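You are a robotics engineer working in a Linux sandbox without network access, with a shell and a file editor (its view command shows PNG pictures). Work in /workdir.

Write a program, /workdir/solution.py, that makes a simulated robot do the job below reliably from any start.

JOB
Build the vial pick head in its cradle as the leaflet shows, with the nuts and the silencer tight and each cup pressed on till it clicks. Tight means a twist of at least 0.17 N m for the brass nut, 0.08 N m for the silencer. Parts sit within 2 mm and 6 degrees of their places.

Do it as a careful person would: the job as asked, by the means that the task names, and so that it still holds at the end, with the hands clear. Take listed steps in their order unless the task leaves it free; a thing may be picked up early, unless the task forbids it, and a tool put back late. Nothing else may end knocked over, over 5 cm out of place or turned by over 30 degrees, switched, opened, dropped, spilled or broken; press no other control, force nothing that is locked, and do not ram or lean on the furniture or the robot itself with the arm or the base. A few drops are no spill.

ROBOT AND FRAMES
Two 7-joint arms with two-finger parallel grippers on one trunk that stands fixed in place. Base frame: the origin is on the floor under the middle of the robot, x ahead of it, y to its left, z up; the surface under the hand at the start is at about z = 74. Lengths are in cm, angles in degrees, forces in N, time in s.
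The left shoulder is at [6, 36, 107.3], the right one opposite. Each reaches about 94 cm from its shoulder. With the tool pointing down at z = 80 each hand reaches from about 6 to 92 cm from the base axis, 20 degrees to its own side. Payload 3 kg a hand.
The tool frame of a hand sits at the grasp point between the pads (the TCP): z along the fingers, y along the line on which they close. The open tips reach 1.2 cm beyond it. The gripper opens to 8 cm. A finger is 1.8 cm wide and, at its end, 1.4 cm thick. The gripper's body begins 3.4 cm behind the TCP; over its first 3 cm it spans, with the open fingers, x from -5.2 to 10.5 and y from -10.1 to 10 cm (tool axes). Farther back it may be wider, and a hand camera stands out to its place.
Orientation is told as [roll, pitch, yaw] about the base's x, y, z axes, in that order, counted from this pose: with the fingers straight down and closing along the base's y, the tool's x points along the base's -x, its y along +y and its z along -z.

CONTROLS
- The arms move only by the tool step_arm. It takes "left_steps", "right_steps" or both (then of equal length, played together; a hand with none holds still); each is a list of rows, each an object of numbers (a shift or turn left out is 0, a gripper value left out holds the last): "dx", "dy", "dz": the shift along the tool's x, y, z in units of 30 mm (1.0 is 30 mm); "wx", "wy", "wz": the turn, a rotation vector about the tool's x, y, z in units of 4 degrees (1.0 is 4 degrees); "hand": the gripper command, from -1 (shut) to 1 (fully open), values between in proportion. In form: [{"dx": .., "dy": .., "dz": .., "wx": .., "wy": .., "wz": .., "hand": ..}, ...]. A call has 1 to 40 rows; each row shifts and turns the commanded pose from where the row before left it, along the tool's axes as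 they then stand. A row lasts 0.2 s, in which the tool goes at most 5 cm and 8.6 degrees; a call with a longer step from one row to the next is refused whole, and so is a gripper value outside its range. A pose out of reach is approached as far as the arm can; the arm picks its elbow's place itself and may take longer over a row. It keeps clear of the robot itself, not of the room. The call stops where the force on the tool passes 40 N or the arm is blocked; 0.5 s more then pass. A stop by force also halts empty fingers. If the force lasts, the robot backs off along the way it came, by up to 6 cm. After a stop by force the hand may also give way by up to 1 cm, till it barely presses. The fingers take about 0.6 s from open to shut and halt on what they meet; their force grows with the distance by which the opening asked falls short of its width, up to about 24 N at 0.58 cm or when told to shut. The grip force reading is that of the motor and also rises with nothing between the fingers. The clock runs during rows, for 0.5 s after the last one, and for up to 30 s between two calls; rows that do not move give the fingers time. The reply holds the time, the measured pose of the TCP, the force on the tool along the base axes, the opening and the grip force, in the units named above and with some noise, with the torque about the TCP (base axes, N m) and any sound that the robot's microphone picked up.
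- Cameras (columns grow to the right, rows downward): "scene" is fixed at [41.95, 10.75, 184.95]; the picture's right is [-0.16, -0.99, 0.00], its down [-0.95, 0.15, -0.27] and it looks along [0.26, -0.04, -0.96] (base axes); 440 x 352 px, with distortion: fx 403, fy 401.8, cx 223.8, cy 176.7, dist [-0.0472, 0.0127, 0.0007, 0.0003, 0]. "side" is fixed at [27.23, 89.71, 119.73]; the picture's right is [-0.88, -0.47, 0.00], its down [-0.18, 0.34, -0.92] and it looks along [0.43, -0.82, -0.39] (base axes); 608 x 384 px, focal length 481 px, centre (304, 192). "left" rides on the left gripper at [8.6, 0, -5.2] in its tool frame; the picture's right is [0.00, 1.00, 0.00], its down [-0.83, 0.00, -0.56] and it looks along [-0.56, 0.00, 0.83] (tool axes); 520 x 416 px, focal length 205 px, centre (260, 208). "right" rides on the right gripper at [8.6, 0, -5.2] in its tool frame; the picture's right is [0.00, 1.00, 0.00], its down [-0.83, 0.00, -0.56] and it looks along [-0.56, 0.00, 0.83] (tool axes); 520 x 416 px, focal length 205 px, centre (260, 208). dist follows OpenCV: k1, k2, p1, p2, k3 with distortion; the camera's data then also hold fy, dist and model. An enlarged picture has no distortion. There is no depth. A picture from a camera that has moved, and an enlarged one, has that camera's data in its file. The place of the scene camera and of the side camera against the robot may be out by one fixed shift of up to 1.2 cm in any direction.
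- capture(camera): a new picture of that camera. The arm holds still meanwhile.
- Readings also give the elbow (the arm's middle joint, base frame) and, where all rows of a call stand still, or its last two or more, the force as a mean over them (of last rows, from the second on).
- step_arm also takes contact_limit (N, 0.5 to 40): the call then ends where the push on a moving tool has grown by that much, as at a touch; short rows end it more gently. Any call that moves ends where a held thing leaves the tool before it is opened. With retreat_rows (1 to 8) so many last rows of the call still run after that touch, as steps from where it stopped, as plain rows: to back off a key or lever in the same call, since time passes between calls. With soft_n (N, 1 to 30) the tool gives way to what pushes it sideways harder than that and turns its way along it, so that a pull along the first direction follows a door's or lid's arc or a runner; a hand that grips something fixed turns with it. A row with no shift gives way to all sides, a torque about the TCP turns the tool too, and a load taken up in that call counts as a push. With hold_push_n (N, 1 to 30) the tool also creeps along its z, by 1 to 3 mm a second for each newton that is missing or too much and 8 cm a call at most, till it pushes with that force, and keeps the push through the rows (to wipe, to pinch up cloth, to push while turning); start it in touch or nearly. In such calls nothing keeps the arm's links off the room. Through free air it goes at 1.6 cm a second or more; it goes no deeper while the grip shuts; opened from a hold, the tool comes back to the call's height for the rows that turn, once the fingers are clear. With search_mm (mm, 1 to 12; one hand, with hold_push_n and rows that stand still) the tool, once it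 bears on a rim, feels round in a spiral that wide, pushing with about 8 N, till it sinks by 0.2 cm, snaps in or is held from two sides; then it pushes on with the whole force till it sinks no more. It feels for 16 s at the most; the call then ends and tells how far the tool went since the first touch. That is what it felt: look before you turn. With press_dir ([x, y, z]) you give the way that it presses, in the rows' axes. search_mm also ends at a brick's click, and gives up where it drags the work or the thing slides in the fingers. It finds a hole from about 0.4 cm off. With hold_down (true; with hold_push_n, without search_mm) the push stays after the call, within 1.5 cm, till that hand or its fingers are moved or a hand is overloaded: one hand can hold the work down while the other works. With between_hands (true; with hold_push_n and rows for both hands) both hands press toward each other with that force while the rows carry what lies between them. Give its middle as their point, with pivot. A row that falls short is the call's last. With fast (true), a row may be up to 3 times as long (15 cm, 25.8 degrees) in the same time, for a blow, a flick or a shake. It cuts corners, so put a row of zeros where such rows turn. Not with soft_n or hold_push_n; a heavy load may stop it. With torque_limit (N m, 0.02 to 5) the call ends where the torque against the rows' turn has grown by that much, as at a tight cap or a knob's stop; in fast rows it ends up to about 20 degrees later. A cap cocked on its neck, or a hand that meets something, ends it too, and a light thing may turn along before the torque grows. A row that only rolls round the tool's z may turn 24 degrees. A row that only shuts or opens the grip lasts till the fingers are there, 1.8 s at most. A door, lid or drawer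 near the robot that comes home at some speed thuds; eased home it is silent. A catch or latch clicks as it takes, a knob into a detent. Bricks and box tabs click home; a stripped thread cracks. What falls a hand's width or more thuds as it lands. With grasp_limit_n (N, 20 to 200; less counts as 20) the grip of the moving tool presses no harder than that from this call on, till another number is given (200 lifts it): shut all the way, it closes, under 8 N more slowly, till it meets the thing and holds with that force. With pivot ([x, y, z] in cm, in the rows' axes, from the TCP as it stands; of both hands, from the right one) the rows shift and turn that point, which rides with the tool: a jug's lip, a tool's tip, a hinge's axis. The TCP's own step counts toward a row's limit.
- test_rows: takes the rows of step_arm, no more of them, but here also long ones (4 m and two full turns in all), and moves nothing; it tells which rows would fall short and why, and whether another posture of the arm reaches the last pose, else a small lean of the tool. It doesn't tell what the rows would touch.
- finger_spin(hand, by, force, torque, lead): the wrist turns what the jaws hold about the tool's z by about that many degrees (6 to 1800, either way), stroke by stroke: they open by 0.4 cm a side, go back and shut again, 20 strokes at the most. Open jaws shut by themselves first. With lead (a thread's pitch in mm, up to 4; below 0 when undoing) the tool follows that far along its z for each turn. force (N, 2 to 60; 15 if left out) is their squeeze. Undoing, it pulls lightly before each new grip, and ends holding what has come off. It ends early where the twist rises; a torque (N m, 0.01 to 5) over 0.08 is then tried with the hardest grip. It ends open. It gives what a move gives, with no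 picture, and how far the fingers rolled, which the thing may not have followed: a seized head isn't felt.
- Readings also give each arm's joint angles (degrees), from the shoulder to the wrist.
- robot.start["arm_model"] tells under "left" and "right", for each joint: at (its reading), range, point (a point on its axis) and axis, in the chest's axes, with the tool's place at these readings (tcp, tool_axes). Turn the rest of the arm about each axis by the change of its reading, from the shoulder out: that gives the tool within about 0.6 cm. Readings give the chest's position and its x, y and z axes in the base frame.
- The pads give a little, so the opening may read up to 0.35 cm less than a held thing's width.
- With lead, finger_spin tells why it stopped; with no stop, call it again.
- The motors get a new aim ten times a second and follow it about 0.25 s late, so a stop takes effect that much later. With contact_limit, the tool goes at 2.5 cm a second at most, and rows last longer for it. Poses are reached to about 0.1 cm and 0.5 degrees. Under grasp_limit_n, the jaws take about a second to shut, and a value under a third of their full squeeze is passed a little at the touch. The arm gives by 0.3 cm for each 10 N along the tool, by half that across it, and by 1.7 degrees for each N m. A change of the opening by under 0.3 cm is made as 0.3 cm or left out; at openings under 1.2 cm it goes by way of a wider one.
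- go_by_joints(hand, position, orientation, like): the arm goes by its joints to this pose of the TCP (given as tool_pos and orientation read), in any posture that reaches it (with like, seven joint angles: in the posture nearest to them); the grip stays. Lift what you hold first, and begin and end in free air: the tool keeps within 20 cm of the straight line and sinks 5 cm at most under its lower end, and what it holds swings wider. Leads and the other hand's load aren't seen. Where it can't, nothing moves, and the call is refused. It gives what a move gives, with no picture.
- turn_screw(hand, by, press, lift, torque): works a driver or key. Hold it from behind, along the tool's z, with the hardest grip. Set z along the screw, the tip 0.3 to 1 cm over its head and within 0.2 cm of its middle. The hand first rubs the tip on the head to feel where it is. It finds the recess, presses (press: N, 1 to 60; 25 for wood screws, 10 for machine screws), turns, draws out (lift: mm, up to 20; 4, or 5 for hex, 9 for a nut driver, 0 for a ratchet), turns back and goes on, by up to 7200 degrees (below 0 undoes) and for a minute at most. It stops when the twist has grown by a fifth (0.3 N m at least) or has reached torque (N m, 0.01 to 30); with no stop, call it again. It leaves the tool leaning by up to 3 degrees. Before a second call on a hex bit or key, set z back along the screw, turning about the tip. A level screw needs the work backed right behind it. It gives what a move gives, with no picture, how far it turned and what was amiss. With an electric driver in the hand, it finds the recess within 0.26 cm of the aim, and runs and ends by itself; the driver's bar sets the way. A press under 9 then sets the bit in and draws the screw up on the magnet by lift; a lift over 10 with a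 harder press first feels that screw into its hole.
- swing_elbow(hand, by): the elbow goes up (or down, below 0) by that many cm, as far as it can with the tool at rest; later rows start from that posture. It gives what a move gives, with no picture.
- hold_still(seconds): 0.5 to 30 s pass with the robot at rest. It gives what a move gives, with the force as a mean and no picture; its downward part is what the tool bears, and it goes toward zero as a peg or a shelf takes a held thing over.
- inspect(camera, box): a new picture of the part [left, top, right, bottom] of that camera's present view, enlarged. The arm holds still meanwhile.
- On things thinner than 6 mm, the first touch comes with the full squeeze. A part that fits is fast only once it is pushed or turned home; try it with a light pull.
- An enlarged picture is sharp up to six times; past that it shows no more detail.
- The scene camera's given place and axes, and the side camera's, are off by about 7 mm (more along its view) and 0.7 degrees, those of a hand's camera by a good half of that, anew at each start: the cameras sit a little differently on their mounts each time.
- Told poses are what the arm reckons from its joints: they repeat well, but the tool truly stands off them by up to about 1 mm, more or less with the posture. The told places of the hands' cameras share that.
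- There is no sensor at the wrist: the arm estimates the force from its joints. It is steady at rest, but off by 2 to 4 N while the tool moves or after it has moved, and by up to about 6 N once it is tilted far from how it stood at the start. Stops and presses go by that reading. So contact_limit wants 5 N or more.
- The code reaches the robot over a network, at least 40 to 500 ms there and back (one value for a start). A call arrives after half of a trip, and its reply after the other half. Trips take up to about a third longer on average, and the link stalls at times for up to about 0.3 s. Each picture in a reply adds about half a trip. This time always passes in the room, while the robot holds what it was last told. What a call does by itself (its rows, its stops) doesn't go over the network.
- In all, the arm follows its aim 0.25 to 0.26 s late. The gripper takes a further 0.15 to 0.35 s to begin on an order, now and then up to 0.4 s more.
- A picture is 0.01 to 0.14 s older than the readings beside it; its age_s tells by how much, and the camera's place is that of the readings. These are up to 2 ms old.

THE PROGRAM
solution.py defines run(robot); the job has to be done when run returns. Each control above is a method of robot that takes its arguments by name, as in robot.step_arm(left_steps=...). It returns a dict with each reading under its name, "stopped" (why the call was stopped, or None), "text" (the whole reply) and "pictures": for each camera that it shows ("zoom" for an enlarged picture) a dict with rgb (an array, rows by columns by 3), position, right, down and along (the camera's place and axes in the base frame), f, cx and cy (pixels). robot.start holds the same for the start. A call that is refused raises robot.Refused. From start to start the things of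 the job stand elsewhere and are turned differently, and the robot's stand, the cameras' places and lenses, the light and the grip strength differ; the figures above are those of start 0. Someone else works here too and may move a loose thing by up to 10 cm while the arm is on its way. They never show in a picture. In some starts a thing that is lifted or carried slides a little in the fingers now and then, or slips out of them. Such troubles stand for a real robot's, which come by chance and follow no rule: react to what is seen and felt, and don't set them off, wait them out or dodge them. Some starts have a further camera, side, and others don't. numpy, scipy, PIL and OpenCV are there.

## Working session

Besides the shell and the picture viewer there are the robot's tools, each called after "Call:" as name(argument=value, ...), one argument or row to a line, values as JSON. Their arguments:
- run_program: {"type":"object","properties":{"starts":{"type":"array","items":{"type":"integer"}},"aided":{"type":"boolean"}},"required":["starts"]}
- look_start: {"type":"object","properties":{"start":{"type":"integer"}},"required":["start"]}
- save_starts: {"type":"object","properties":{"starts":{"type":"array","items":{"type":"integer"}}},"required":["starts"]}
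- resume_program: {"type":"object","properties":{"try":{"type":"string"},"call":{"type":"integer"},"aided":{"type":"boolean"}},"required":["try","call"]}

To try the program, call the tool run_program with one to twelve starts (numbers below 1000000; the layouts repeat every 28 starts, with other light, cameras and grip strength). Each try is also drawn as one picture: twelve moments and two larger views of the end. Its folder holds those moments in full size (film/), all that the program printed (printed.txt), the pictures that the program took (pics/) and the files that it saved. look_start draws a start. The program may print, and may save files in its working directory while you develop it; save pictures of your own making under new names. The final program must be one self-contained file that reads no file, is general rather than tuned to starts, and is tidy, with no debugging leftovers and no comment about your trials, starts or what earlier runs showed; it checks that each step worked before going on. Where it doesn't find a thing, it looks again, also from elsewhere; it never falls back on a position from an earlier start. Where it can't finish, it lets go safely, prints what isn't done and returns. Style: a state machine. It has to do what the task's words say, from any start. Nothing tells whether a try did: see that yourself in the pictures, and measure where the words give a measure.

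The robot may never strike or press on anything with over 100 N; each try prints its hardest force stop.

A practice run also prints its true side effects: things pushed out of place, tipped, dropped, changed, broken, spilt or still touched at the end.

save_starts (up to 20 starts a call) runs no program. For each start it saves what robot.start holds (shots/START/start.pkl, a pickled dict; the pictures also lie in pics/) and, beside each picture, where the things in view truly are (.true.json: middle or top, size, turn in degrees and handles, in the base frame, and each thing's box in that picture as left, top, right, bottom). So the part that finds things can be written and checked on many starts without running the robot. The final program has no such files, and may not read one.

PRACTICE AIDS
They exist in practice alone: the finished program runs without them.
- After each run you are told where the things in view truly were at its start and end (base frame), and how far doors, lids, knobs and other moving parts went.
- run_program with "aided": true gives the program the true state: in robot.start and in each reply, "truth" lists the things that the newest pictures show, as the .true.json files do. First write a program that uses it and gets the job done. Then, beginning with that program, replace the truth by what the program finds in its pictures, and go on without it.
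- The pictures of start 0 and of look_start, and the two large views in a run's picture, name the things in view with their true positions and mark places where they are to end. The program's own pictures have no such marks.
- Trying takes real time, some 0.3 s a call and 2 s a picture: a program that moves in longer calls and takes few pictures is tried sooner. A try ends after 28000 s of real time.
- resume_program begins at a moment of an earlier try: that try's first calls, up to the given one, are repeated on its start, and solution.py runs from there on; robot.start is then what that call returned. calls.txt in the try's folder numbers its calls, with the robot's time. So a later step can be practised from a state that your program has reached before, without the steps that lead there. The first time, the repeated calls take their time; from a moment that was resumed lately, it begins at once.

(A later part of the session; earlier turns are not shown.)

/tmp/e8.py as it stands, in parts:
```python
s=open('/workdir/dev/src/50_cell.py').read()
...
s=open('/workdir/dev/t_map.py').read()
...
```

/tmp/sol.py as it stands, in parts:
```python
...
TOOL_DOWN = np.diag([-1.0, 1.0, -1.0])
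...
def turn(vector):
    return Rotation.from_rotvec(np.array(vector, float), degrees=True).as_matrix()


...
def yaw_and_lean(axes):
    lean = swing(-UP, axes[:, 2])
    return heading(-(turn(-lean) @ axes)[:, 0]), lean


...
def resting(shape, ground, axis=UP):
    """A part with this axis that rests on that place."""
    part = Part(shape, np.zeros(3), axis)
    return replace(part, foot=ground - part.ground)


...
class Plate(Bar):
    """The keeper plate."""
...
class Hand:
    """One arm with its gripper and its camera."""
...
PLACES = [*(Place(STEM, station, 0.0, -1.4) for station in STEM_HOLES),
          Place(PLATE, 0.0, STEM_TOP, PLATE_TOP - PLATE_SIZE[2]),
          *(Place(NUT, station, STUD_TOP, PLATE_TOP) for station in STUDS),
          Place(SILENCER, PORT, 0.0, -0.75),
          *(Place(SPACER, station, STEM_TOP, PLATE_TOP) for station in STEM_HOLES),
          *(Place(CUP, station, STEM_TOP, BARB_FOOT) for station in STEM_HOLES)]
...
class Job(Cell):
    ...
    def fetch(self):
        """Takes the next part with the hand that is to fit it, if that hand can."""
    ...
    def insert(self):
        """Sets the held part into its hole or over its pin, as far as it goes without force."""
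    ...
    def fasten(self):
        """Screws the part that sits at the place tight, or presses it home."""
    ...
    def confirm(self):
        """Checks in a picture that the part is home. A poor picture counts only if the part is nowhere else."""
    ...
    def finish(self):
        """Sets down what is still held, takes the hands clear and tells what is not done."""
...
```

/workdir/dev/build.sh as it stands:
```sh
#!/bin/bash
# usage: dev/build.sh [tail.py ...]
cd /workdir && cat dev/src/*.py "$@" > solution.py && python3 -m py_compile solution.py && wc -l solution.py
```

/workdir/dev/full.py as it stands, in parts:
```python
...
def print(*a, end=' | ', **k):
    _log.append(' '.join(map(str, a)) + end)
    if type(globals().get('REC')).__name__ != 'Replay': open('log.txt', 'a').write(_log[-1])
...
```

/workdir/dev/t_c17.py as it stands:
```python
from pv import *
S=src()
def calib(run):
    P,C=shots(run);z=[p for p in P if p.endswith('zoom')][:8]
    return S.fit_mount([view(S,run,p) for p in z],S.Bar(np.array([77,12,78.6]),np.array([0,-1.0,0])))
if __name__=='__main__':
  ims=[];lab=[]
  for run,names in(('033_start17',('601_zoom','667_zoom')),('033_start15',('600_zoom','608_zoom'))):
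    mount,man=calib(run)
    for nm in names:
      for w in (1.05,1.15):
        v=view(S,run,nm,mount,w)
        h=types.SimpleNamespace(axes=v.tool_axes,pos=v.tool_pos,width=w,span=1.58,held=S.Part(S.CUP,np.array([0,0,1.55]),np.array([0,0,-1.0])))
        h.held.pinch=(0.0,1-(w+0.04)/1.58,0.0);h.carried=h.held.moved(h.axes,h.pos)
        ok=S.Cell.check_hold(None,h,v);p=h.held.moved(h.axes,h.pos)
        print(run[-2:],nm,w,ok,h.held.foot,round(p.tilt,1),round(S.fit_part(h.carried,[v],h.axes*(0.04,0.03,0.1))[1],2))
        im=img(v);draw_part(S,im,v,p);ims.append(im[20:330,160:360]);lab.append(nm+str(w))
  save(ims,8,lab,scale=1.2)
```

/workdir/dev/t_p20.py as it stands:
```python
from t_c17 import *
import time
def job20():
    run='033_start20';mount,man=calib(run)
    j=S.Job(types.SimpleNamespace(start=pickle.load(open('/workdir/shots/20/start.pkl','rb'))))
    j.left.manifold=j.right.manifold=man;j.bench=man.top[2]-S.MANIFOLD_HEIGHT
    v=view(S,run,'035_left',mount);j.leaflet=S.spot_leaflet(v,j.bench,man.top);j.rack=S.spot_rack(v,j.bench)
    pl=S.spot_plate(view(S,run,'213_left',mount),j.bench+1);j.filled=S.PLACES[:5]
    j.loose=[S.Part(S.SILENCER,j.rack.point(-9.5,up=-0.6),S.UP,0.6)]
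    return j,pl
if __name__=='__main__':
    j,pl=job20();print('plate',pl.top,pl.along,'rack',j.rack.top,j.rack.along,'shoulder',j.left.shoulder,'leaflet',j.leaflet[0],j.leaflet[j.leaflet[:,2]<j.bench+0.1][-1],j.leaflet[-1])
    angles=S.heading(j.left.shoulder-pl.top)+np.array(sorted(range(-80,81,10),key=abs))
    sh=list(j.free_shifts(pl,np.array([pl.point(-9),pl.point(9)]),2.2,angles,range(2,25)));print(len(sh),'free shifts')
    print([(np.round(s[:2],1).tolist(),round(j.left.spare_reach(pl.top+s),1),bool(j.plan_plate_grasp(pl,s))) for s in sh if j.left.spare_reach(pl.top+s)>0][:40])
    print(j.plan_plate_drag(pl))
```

View /workdir/dev/m.png

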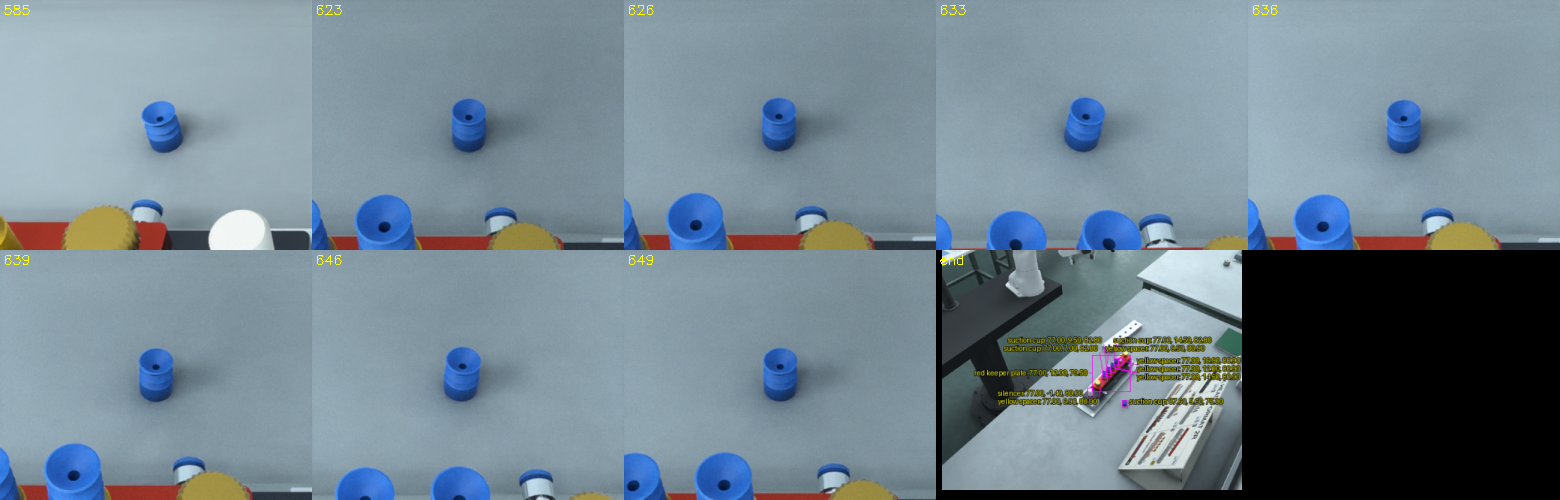

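```bash
cd /workdir; dev/build.sh; awk 'length>120{print FILENAME": "FNR": "length}' dev/src/*.py; cd dev; cat > t_mock.py <<'E'
from t_p20 import *
from scipy.spatial.transform import Rotation as Ro
class Mock:
    class Refused(Exception):pass
    def __init__(s,start): s.start=start;s.r={k:v for k,v in start.items() if k!='pictures'};s.log=[]
    def out(s): return dict(s.r,stopped=None,heard='snap')
    def ax(s,h): return Ro.from_euler('xyz',s.r[h+'_orientation'],degrees=True).as_matrix()@S.TOOL_DOWN
    def step_arm(s,**k):
        h='left' if 'left_steps' in k else 'right';p=np.array(s.r[h+'_tool_pos']);A=s.ax(h)
        for r in k[h+'_steps']:
            d=3*np.array([r.get(c,0) for c in('dx','dy','dz')]);assert np.linalg.norm(d)<=5
            p=p+A@d;A=A@S.turn(4*np.array([r.get(c,0) for c in('wx','wy','wz')]))
            if 'hand' in r: s.r[h+'_gripper_width']=max(4*(r['hand']+1),s.w);s.r[h+'_grip_force']=20*(r['hand']==-1)
        s.r[h+'_tool_pos']=p.tolist();s.r[h+'_orientation']=Ro.from_matrix(A@S.TOOL_DOWN.T).as_euler('xyz',degrees=True).tolist()
        s.log.append((len(k[h+'_steps']),np.round(p,1).tolist(),round(S.yaw_and_lean(A)[0])));return s.out()
    def go_by_joints(s,hand,position,orientation,like): s.r[hand+'_tool_pos']=position;s.r[hand+'_orientation']=orientation;return s.out()
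    def hold_still(s,seconds): return s.out()
    def inspect(s,camera,box):
        A=s.ax(camera)@S.CAMERA_AXES;s.log.append(('box',box))
        return {'pictures':{'zoom':dict(rgb=np.full((416,520,3),128,np.uint8),f=600,cx=260,cy=208,right=A[:,0],down=A[:,1],along=A[:,2])}}
j,pl=job20();m=Mock(j.left.robot.start);j.left.robot=j.right.robot=m;m.w=0
j.loose.append(pl)
S.Hand.feel0=S.Hand.feel
S.Hand.feel=lambda s,*p,**k:(s.feel0(*p,**k),k.get('force')==7)[1]
print(j.fetch(),m.log,j.doubtful);m.log.clear()
q=S.Plate(np.array([85.6,35.8,74.93]),pl.along);j.loose.append(q);m.w=3.3
S.fit_plate=lambda g,*a:(S.Plate(g.top.copy(),g.along.copy()),1.0)
print(j.fetch(),j.left.held,m.log);m.log.clear()
print(j.insert(),m.log,j.seated);m.log.clear();print(j.confirm())
j.filled=S.PLACES[:17];j.loose=[S.resting(S.CUP,np.array([64,8,j.bench]))];m.w=1.15
S.fit_resting=lambda g,*a:(g,1.0);S.fit_part=lambda g,*a,**k:(g,1.0)
print(j.fetch());m.log.clear();print(j.insert(),m.log);m.w=0;print(j.fasten(),j.fastened,j.confirm(),j.remarks)
j.filled=S.PLACES[:10];j.loose=[S.resting(S.SPACER,np.array([64,8,j.bench]))];m.w=1.85
print(j.fetch());m.log.clear();print(j.insert(),m.log,j.confirm(),j.finish())
E
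timeout 200 python3 t_mock.py
```

```text
2064 solution.py
State.SURVEY [(39, [93.3, 32.6, 78.3], -180), (12, [93.3, 32.6, 75.5], -180), (20, [84.9, 36.0, 75.3], -180), (1, [84.9, 36.0, 78.3], -180)] [array([85.02, 36.  , 73.93])]
State.INSERT Plate(top=array([-2.4 ,  0.  ,  0.35]), along=array([-1., -0.,  0.])) [(30, [84.1, 37.7, 79.8], -52), ('box', [159, 152, 361, 313]), (1, [84.1, 37.7, 77.8], -52), (7, [84.1, 37.7, 75.3], -52), (1, [84.1, 37.7, 75.3], -52), (4, [84.1, 37.7, 76.3], -52)]
State.CONFIRM [(21, [77.0, 14.4, 84.9], -90), ('box', [147, 193, 373, 374]), (1, [77.0, 14.4, 84.1], -90), (16, [77.0, 14.4, 79.9], -90), (1, [77.0, 14.4, 79.9], -90), (5, [77.0, 14.4, 83.4], -90)] Plate(top=array([76.99, 11.96, 79.57]), along=array([ 0., -1.,  0.]))
fitted: keeper plate at +0.0 cm
State.FETCH
State.INSERT
State.FASTEN [(17, [73.2, 15.6, 86.3], -90), ('box', [170, 212, 350, 356]), (5, [77.0, 14.5, 86.3], -90), ('box', [170, 212, 350, 356]), (4, [77.0, 14.5, 84.4], -90), (7, [77.0, 14.5, 83.0], -90), (1, [77.0, 14.5, 83.0], -90), (5, [77.0, 14.5, 86.5], -90)]
fitted: cup at -2.5 cm
State.CONFIRM True State.FETCH []
State.INSERT
fitted: spacer at +2.5 cm
not done: 3 x spacer
not done: 5 x cup
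11 of 19 parts are fitted.
State.CONFIRM [(18, [77.0, 9.5, 86.2], -90), ('box', [171, 210, 349, 352]), (4, [77.0, 9.5, 84.3], -90), (13, [77.0, 9.5, 81.1], -90), (1, [77.0, 9.5, 81.1], -90), (5, [77.0, 9.5, 84.6], -90), ('box', [208, 203, 312, 287]), (1, [77.0, 9.5, 84.6], -90), (5, [77.0, 9.5, 87.6], -90), (4, [77.0, 9.5, 93.9], -90)] State.FETCH State.DONE
```

```bash
cd /workdir; ls; wc -l solution.py; python -c "import ast;ast.parse(open('solution.py').read())"; diff <(cat dev/src/*.py) solution.py | head
```

```text
__pycache__
dev
pics
runs
shots
solution.py
start0
2064 solution.py
```

Call:
run_program(
  starts=[26,27,48,45,43,47],
)

```text
start 26: the program ran to its end; ended at 1493 s after 597 calls; force stops 0; side effects: none; picture: runs/035_start26/film.png
truly, at the start (base frame, cm): red keeper plate middle [87.1, 44.2, 74.5], turned -103.0 degrees; cup stem middle [61.7, 36.9, 77.1], turned -83.0 degrees; yellow spacer middle [60.5, 0.1, 74.9], turned -112.0 degrees; cup stem middle [62.2, 33.1, 77.1], turned -83.0 degrees; yellow spacer middle [59.2, -5.2, 74.9], turned -100.0 degrees; cup stem middle [62.7, 29.3, 77.1], turned -83.0 degrees; yellow spacer middle [65.6, -21.0, 74.9], turned -81.0 degrees; cup stem middle [63.2, 25.6, 77.1], turned -83.0 degrees; yellow spacer middle [76.5, -30.4, 74.9], turned -59.0 degrees; cup stem middle [63.6, 21.8, 77.1], turned -83.0 degrees; yellow spacer middle [61.3, -28.3, 74.9], turned -56.0 degrees; silencer middle [61.2, 40.6, 77.1], turned -83.0 degrees; suction cup middle [82.8, -17.1, 75.0], turned -103.0 degrees; suction cup middle [75.9, -15.5, 75.0], turned -69.0 degrees; suction cup middle [80.6, -26.4, 75.0], turned -126.0 degrees; suction cup middle [58.9, -18.3, 75.0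], turned -82.0 degrees
truly, at the end (base frame, cm): red keeper plate middle [77.0, 11.9, 79.5], turned -90.0 degrees; cup stem middle [77.0, 16.9, 79.9], turned -124.0 degrees; yellow spacer middle [77.0, 6.9, 80.9], turned -142.0 degrees; cup stem middle [77.0, 14.4, 79.9], turned -124.0 degrees; yellow spacer middle [77.1, 9.5, 80.9], turned -129.0 degrees; cup stem middle [77.0, 11.9, 79.9], turned -124.0 degrees; yellow spacer middle [77.0, 14.4, 80.9], turned -112.0 degrees; cup stem middle [77.0, 9.4, 79.9], turned -124.0 degrees; yellow spacer middle [77.0, 16.9, 80.9], turned -87.0 degrees; cup stem middle [77.0, 6.9, 79.9], turned -124.0 degrees; yellow spacer middle [77.0, 11.9, 80.9], turned -85.0 degrees; silencer middle [77.0, -1.4, 80.0], turned -33.0 degrees; suction cup middle [77.0, 16.9, 82.8], turned -135.0 degrees; suction cup middle [77.0, 14.4, 82.8], turned -101.0 degrees; suction cup middle [77.0, 11.9, 82.8], turned -132.0 degrees; suction cup middle [77.0, 6.9, 82.8], turned -111.0 degrees
fitted: stem at +5.0 cm
fitted: stem at +2.5 cm
fitted: stem at +0.0 cm
fitted: stem at -2.5 cm
fitted: stem at -5.0 cm
fitted: keeper plate at +0.0 cm
fitted: nut at +9.0 cm
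fitted: nut at -9.0 cm
fitted: silencer at +13.4 cm
fitted: spacer at +5.0 cm
fitted: spacer at +2.5 cm
fitted: spacer at +0.0 cm
fitted: spacer at -2.5 cm
insert: the left arm was stopped: stopped in row 4 (left hand): the held thing left the tool; the commanded pose is now the measured one
fitted: spacer at -5.0 cm
fitted: cup at +5.0 cm
fitted: cup at +2.5 cm
relay: the right arm was stopped: stopped in row 18 (right hand): the held thing left the tool; the commanded pose is now the measured one
fitted: cup at +0.0 cm
fitted: cup at -2.5 cm
fitted: cup at -5.0 cm
19 of 19 parts are fitted.

start 27: the program ran to its end; ended at 1624 s after 584 calls; force stops 0; side effects: none; picture: runs/035_start27/film.png
truly, at the start (base frame, cm): red keeper plate middle [76.5, 44.0, 74.5], turned -53.0 degrees; cup stem middle [60.8, 33.7, 77.1], turned -78.0 degrees; yellow spacer middle [67.7, 1.0, 74.9], turned -63.0 degrees; cup stem middle [61.6, 29.9, 77.1], turned -78.0 degrees; yellow spacer middle [62.0, -9.9, 74.9], turned -115.0 degrees; cup stem middle [62.4, 26.2, 77.1], turned -78.0 degrees; yellow spacer middle [60.7, -19.2, 74.9], turned -86.0 degrees; cup stem middle [63.2, 22.5, 77.1], turned -78.0 degrees; yellow spacer middle [76.4, -20.9, 74.9], turned -93.0 degrees; cup stem middle [64.0, 18.8, 77.1], turned -78.0 degrees; yellow spacer middle [64.3, -31.7, 74.9], turned -88.0 degrees; silencer middle [60.0, 37.4, 77.1], turned -78.0 degrees; suction cup middle [73.2, -15.5, 75.0], turned -55.0 degrees; suction cup middle [80.6, -14.5, 75.0], turned -125.0 degrees; suction cup middle [83.0, -26.2, 75.0], turned -115.0 degrees; suction cup middle [58.1, -25.8, 75.0], turned -57.0 degrees
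truly, at the end (base frame, cm): red keeper plate middle [77.0, 12.0, 79.5], turned -90.0 degrees; cup stem middle [77.0, 17.0, 79.9], turned -125.0 degrees; yellow spacer middle [77.0, 7.0, 80.9], turned -133.0 degrees; cup stem middle [77.0, 14.5, 79.9], turned -128.0 degrees; yellow spacer middle [77.0, 9.5, 80.9], turned -144.0 degrees; cup stem middle [77.0, 12.0, 79.9], turned -127.0 degrees; yellow spacer middle [77.0, 11.9, 80.9], turned -116.0 degrees; cup stem middle [77.0, 9.5, 79.9], turned -129.0 degrees; yellow spacer middle [77.0, 14.5, 80.9], turned -123.0 degrees; cup stem middle [77.0, 7.0, 79.9], turned -129.0 degrees; yellow spacer middle [77.0, 17.0, 80.9], turned -117.0 degrees; silencer middle [77.0, -1.4, 80.0], turned -28.0 degrees; suction cup middle [77.0, 14.5, 82.8], turned -86.0 degrees; suction cup middle [77.0, 17.0, 82.8], turned 170.0 degrees; suction cup middle [77.0, 12.0, 82.8], turned -145.0 degrees; suction cup middle [77.0, 7.0, 82.8], turned -85.0 degrees
fitted: stem at +5.0 cm
fitted: stem at +2.5 cm
fitted: stem at +0.0 cm
fitted: stem at -2.5 cm
fitted: stem at -5.0 cm
fitted: keeper plate at +0.0 cm
fitted: nut at +9.0 cm
fitted: nut at -9.0 cm
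fitted: silencer at +13.4 cm
fitted: spacer at +5.0 cm
fitted: spacer at +2.5 cm
fitted: spacer at +0.0 cm
fitted: spacer at -2.5 cm
fitted: spacer at -5.0 cm
fitted: cup at +5.0 cm
fitted: cup at +2.5 cm
fitted: cup at +0.0 cm
fitted: cup at -2.5 cm
relay: the right arm was stopped: stopped in row 22 (right hand): the held thing left the tool; the commanded pose is now the measured one
fitted: cup at -5.0 cm
19 of 19 parts are fitted.

start 48: the program ran to its end; ended at 1398 s after 583 calls; force stops 0; side effects: none; picture: runs/035_start48/film.png
truly, at the start (base frame, cm): red keeper plate middle [93.6, 32.7, 74.5], turned -52.0 degrees; cup stem middle [73.7, 45.9, 77.1], turned -87.0 degrees; yellow spacer middle [63.3, 0.2, 74.9], turned -123.0 degrees; cup stem middle [73.9, 42.1, 77.1], turned -87.0 degrees; yellow spacer middle [60.4, -12.9, 74.9], turned -127.0 degrees; cup stem middle [74.1, 38.3, 77.1], turned -87.0 degrees; yellow spacer middle [65.4, -14.4, 74.9], turned -108.0 degrees; cup stem middle [74.2, 34.5, 77.1], turned -87.0 degrees; yellow spacer middle [74.1, -17.5, 74.9], turned -117.0 degrees; cup stem middle [74.4, 30.7, 77.1], turned -87.0 degrees; yellow spacer middle [58.1, -31.7, 74.9], turned -92.0 degrees; silencer middle [73.5, 49.7, 77.1], turned -87.0 degrees; suction cup middle [67.6, -2.0, 75.0], turned -84.0 degrees; suction cup middle [71.3, -10.6, 75.0], turned -120.0 degrees; suction cup middle [74.2, -23.0, 75.0], turned -60.0 degrees; suction cup middle [72.9, -29.3, 75.0], turned -102.0 degrees
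truly, at the end (base frame, cm): red keeper plate middle [77.0, 11.9, 79.5], turned -90.0 degrees; cup stem middle [77.0, 16.9, 79.9], turned -124.0 degrees; yellow spacer middle [77.0, 6.9, 80.9], turned -153.0 degrees; cup stem middle [77.0, 14.4, 79.9], turned -126.0 degrees; yellow spacer middle [77.0, 11.9, 80.9], turned -157.0 degrees; cup stem middle [77.0, 11.9, 79.9], turned -128.0 degrees; yellow spacer middle [77.0, 9.4, 80.9], turned -138.0 degrees; cup stem middle [77.0, 9.4, 79.9], turned -126.0 degrees; yellow spacer middle [77.0, 16.9, 80.9], turned -146.0 degrees; cup stem middle [77.0, 6.9, 79.9], turned -127.0 degrees; yellow spacer middle [77.0, 14.4, 80.9], turned -123.0 degrees; silencer middle [77.0, -1.5, 80.0], turned -39.0 degrees; suction cup middle [77.0, 6.9, 82.8], turned -145.0 degrees; suction cup middle [77.0, 11.9, 82.8], turned -148.0 degrees; suction cup middle [77.0, 9.4, 82.8], turned -93.0 degrees; suction cup middle [77.0, 16.9, 82.8], turned -131.0 degrees
gather: a nut is not where it was seen
fitted: stem at +5.0 cm
fitted: stem at +2.5 cm
fitted: stem at +0.0 cm
fitted: stem at -2.5 cm
fitted: stem at -5.0 cm
fitted: keeper plate at +0.0 cm
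fitted: nut at +9.0 cm
fitted: nut at -9.0 cm
fitted: silencer at +13.4 cm
fitted: spacer at +5.0 cm
fitted: spacer at +2.5 cm
fitted: spacer at +0.0 cm
fitted: spacer at -2.5 cm
fitted: spacer at -5.0 cm
fitted: cup at +5.0 cm
fitted: cup at +2.5 cm
fitted: cup at +0.0 cm
fitted: cup at -2.5 cm
fitted: cup at -5.0 cm
19 of 19 parts are fitted.

start 45: the program ran to its end; ended at 1560 s after 649 calls; force stops 0; side effects: none; picture: runs/035_start45/film.png
truly, at the start (base frame, cm): red keeper plate middle [90.4, 38.2, 74.5], turned -53.0 degrees; cup stem middle [67.2, 40.8, 77.1], turned -95.0 degrees; yellow spacer middle [63.5, 1.5, 74.9], turned -99.0 degrees; cup stem middle [66.9, 37.0, 77.1], turned -95.0 degrees; yellow spacer middle [62.4, -11.7, 74.9], turned -76.0 degrees; cup stem middle [66.6, 33.2, 77.1], turned -95.0 degrees; yellow spacer middle [61.7, -16.0, 74.9], turned -116.0 degrees; cup stem middle [66.2, 29.5, 77.1], turned -95.0 degrees; yellow spacer middle [64.2, -20.7, 74.9], turned -101.0 degrees; cup stem middle [65.9, 25.7, 77.1], turned -95.0 degrees; yellow spacer middle [65.5, -31.5, 74.9], turned -98.0 degrees; silencer middle [67.6, 44.6, 77.1], turned -95.0 degrees; suction cup middle [57.9, -3.2, 75.0], turned -65.0 degrees; suction cup middle [77.7, -10.8, 75.0], turned -51.0 degrees; suction cup middle [57.8, -11.2, 75.0], turned -71.0 degrees; suction cup middle [80.2, -28.2, 75.0], turned -83.0 degrees
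truly, at the end (base frame, cm): red keeper plate middle [77.1, 12.0, 79.5], turned -90.0 degrees; cup stem middle [77.1, 14.5, 79.9], turned -125.0 degrees; yellow spacer middle [77.1, 7.0, 80.9], turned -129.0 degrees; cup stem middle [77.1, 12.0, 79.9], turned -124.0 degrees; yellow spacer middle [77.1, 9.5, 80.9], turned -26.0 degrees; cup stem middle [77.0, 9.5, 79.9], turned -125.0 degrees; yellow spacer middle [77.1, 12.0, 80.9], turned -145.0 degrees; cup stem middle [77.1, 17.0, 79.9], turned 38.0 degrees; yellow spacer middle [77.1, 17.0, 80.9], turned -131.0 degrees; cup stem middle [77.0, 7.0, 79.9], turned -135.0 degrees; yellow spacer middle [77.1, 14.5, 80.9], turned -128.0 degrees; silencer middle [77.0, -1.4, 80.0], turned -46.0 degrees; suction cup middle [77.0, 7.0, 82.8], turned -94.0 degrees; suction cup middle [77.1, 17.0, 82.8], turned -81.0 degrees; suction cup middle [77.0, 9.5, 82.8], turned -101.0 degrees; suction cup middle [77.1, 14.5, 82.8], turned -121.0 degrees
gather: a nut is not where it was seen
fitted: stem at +5.0 cm
insert: the left arm was stopped: stopped in row 15 (left hand): the held thing left the tool; the commanded pose is now the measured one
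fitted: stem at +2.5 cm
fitted: stem at +0.0 cm
fitted: stem at -2.5 cm
fitted: stem at -5.0 cm
fitted: keeper plate at +0.0 cm
insert: the left arm was stopped: stopped in row 15 (left hand): the held thing left the tool; the commanded pose is now the measured one
fitted: nut at +9.0 cm
fitted: nut at -9.0 cm
fitted: silencer at +13.4 cm
fitted: spacer at +5.0 cm
fitted: spacer at +2.5 cm
fitted: spacer at +0.0 cm
fitted: spacer at -2.5 cm
fitted: spacer at -5.0 cm
fitted: cup at +5.0 cm
fitted: cup at +2.5 cm
fitted: cup at +0.0 cm
fitted: cup at -2.5 cm
fitted: cup at -5.0 cm
19 of 19 parts are fitted.

start 43: the program ran to its end; ended at 1384 s after 590 calls; force stops 0; side effects: none; picture: runs/035_start43/film.png
truly, at the start (base frame, cm): red keeper plate middle [86.0, 39.1, 74.5], turned -106.0 degrees; cup stem middle [63.3, 47.2, 77.1], turned -56.0 degrees; yellow spacer middle [74.3, -11.1, 74.9], turned -61.0 degrees; cup stem middle [65.4, 44.1, 77.1], turned -56.0 degrees; yellow spacer middle [59.1, -12.5, 74.9], turned -63.0 degrees; cup stem middle [67.5, 40.9, 77.1], turned -56.0 degrees; yellow spacer middle [65.4, -13.1, 74.9], turned -89.0 degrees; cup stem middle [69.6, 37.8, 77.1], turned -56.0 degrees; yellow spacer middle [58.1, -25.8, 74.9], turned -78.0 degrees; cup stem middle [71.8, 34.6, 77.1], turned -56.0 degrees; yellow spacer middle [62.0, -25.9, 74.9], turned -123.0 degrees; silencer middle [61.1, 50.4, 77.1], turned -56.0 degrees; suction cup middle [58.8, -3.1, 75.0], turned -80.0 degrees; suction cup middle [63.2, -8.1, 75.0], turned -124.0 degrees; suction cup middle [67.2, -19.3, 75.0], turned -72.0 degrees; suction cup middle [74.5, -23.0, 75.0], turned -95.0 degrees
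truly, at the end (base frame, cm): red keeper plate middle [77.0, 11.9, 79.5], turned -90.0 degrees; cup stem middle [77.0, 16.9, 79.9], turned -126.0 degrees; yellow spacer middle [77.0, 16.9, 80.9], turned -84.0 degrees; cup stem middle [77.0, 14.4, 79.9], turned -125.0 degrees; yellow spacer middle [77.0, 9.4, 80.9], turned -92.0 degrees; cup stem middle [77.0, 11.9, 79.9], turned -125.0 degrees; yellow spacer middle [77.0, 6.9, 80.9], turned -119.0 degrees; cup stem middle [77.0, 9.4, 79.9], turned -125.0 degrees; yellow spacer middle [77.0, 14.4, 80.9], turned -109.0 degrees; cup stem middle [77.0, 6.9, 79.9], turned -126.0 degrees; yellow spacer middle [77.0, 11.9, 80.9], turned -153.0 degrees; silencer middle [77.0, -1.5, 80.0], turned -7.0 degrees; suction cup middle [77.0, 6.9, 82.8], turned -105.0 degrees; suction cup middle [77.0, 9.4, 82.8], turned -151.0 degrees; suction cup middle [77.0, 16.9, 82.8], turned -101.0 degrees; suction cup middle [77.0, 11.9, 82.8], turned -125.0 degrees
fitted: stem at +5.0 cm
fitted: stem at +2.5 cm
fitted: stem at +0.0 cm
fitted: stem at -2.5 cm
fitted: stem at -5.0 cm
fitted: keeper plate at +0.0 cm
fitted: nut at +9.0 cm
fitted: nut at -9.0 cm
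fitted: silencer at +13.4 cm
fitted: spacer at +5.0 cm
fitted: spacer at +2.5 cm
fitted: spacer at +0.0 cm
fitted: spacer at -2.5 cm
fetch: a spacer is not where it was seen
fitted: spacer at -5.0 cm
fitted: cup at +5.0 cm
fitted: cup at +2.5 cm
fitted: cup at +0.0 cm
fitted: cup at -2.5 cm
fitted: cup at -5.0 cm
19 of 19 parts are fitted.

start 47: the program ran to its end; ended at 1482 s after 579 calls; force stops 0; side effects: none; picture: runs/035_start47/film.png
truly, at the start (base frame, cm): red keeper plate middle [84.4, 42.8, 74.5], turned -113.0 degrees; cup stem middle [59.8, 42.3, 77.1], turned -79.0 degrees; yellow spacer middle [59.5, -5.6, 74.9], turned -122.0 degrees; cup stem middle [60.6, 38.6, 77.1], turned -79.0 degrees; yellow spacer middle [57.3, -13.1, 74.9], turned -101.0 degrees; cup stem middle [61.3, 34.9, 77.1], turned -79.0 degrees; yellow spacer middle [57.2, -19.2, 74.9], turned -94.0 degrees; cup stem middle [62.1, 31.2, 77.1], turned -79.0 degrees; yellow spacer middle [76.3, -30.4, 74.9], turned -127.0 degrees; cup stem middle [62.8, 27.4, 77.1], turned -79.0 degrees; yellow spacer middle [58.6, -26.1, 74.9], turned -61.0 degrees; silencer middle [59.1, 46.1, 77.1], turned -79.0 degrees; suction cup middle [64.4, -12.2, 75.0], turned -65.0 degrees; suction cup middle [76.4, -9.0, 75.0], turned -87.0 degrees; suction cup middle [82.5, -20.5, 75.0], turned -107.0 degrees; suction cup middle [62.4, -26.5, 75.0], turned -92.0 degrees
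truly, at the end (base frame, cm): red keeper plate middle [77.0, 11.9, 79.5], turned -90.0 degrees; cup stem middle [77.0, 16.9, 79.9], turned -128.0 degrees; yellow spacer middle [77.0, 6.9, 80.9], turned -151.0 degrees; cup stem middle [77.0, 14.4, 79.9], turned -127.0 degrees; yellow spacer middle [77.0, 9.5, 80.9], turned -130.0 degrees; cup stem middle [77.0, 11.9, 79.9], turned -126.0 degrees; yellow spacer middle [77.0, 11.9, 80.9], turned -124.0 degrees; cup stem middle [77.0, 9.4, 79.9], turned -128.0 degrees; yellow spacer middle [77.1, 16.9, 80.9], turned 64.0 degrees; cup stem middle [77.0, 6.9, 79.9], turned -128.0 degrees; yellow spacer middle [77.1, 14.4, 80.9], turned -87.0 degrees; silencer middle [77.0, -1.5, 80.0], turned -29.0 degrees; suction cup middle [77.0, 6.9, 82.8], turned -97.0 degrees; suction cup middle [77.0, 16.9, 82.8], turned -123.0 degrees; suction cup middle [77.0, 11.9, 82.8], turned -145.0 degrees; suction cup middle [77.0, 9.4, 82.8], turned -122.0 degrees
fitted: stem at +5.0 cm
fitted: stem at +2.5 cm
fitted: stem at +0.0 cm
fitted: stem at -2.5 cm
fitted: stem at -5.0 cm
fitted: keeper plate at +0.0 cm
fitted: nut at +9.0 cm
fitted: nut at -9.0 cm
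fitted: silencer at +13.4 cm
fitted: spacer at +5.0 cm
fitted: spacer at +2.5 cm
fitted: spacer at +0.0 cm
fitted: spacer at -2.5 cm
relay: the right arm was stopped: stopped in row 12 (right hand): the held thing left the tool; the commanded pose is now the measured one
insert: the left arm was stopped: stopped in row 16 (left hand): the held thing left the tool; the commanded pose is now the measured one
fitted: spacer at -5.0 cm
fitted: cup at +5.0 cm
fitted: cup at +2.5 cm
fitted: cup at +0.0 cm
fitted: cup at -2.5 cm
fitted: cup at -5.0 cm
19 of 19 parts are fitted.
```

```bash
cd /workdir; cp solution.py /tmp/solution_035.py; cp -r dev/src /tmp/src_v10; ls runs/035_start26 runs/035_start26/film; ls runs/035_start26/pics | tail -20
```

```text
runs/035_start26:
calls.txt
film
film.png
pics
printed.txt
solution.py

runs/035_start26/film:
00_0s.png
01_41s.png
02_63s.png
03_107s.png
04_157s.png
05_224s.png
06_284s.png
07_548s.png
08_910s.png
09_1186s.png
10_1319s.png
11_1493s.png
594_zoom.json
594_zoom.png
597_zoom.json
597_zoom.png
607_zoom.json
607_zoom.png
612_zoom.json
612_zoom.png
617_right.json
617_right.png
618_zoom.json
618_zoom.png
628_zoom.json
628_zoom.png
635_zoom.json
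635_zoom.png
638_zoom.json
638_zoom.png
648_zoom.json
648_zoom.png
```

View /workdir/runs/035_start26/film.png

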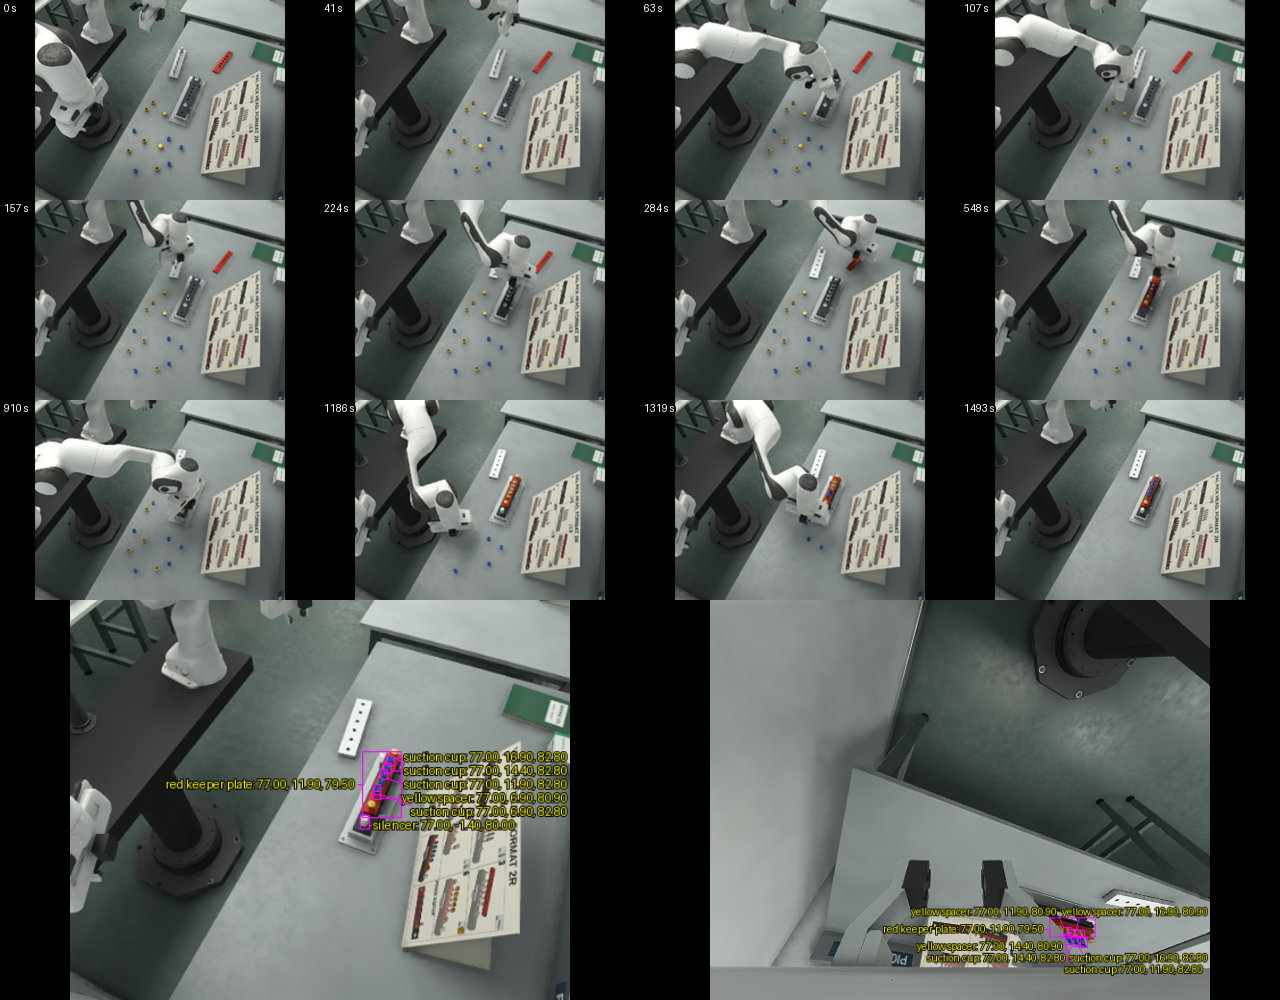

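```bash
cd /workdir; cat > dev/endviews.py <<'E'
import sys,glob,cv2,numpy as np
rows=[]
for r in sys.argv[1:]:
    fs=sorted(glob.glob(f'/workdir/runs/{r}/pics/*.png'))[-3:]
    ims=[]
    for f in fs:
        im=cv2.imread(f); h,w=im.shape[:2]; s=min(300/h,500/w)
        im=cv2.resize(im,None,fx=s,fy=s,interpolation=cv2.INTER_AREA)
        c=np.zeros((300,500,3),np.uint8); c[:im.shape[0],:im.shape[1]]=im
        cv2.putText(c,r+' '+f.split('/')[-1],(4,14),0,0.45,(0,255,255),1)
        ims.append(c)
    rows.append(np.hstack(ims))
cv2.imwrite('/workdir/dev/m.png',np.vstack(rows))
E
python dev/endviews.py 035_start26 035_start27 035_start48 035_start45 035_start43 035_start47; tail -12 runs/035_start26/calls.txt | cut -c1-220
```

```text
586 1476.8 s step_arm
587 1478.8 s step_arm
588 1480.2 s step_arm
589 1481.8 s step_arm
590 1483.1 s step_arm
591 1483.9 s step_arm
592 1486.1 s step_arm
593 1487.4 s step_arm
594 1488.2 s step_arm
595 1488.3 s inspect
596 1490.0 s step_arm
597 1493.2 s go_by_joints
```

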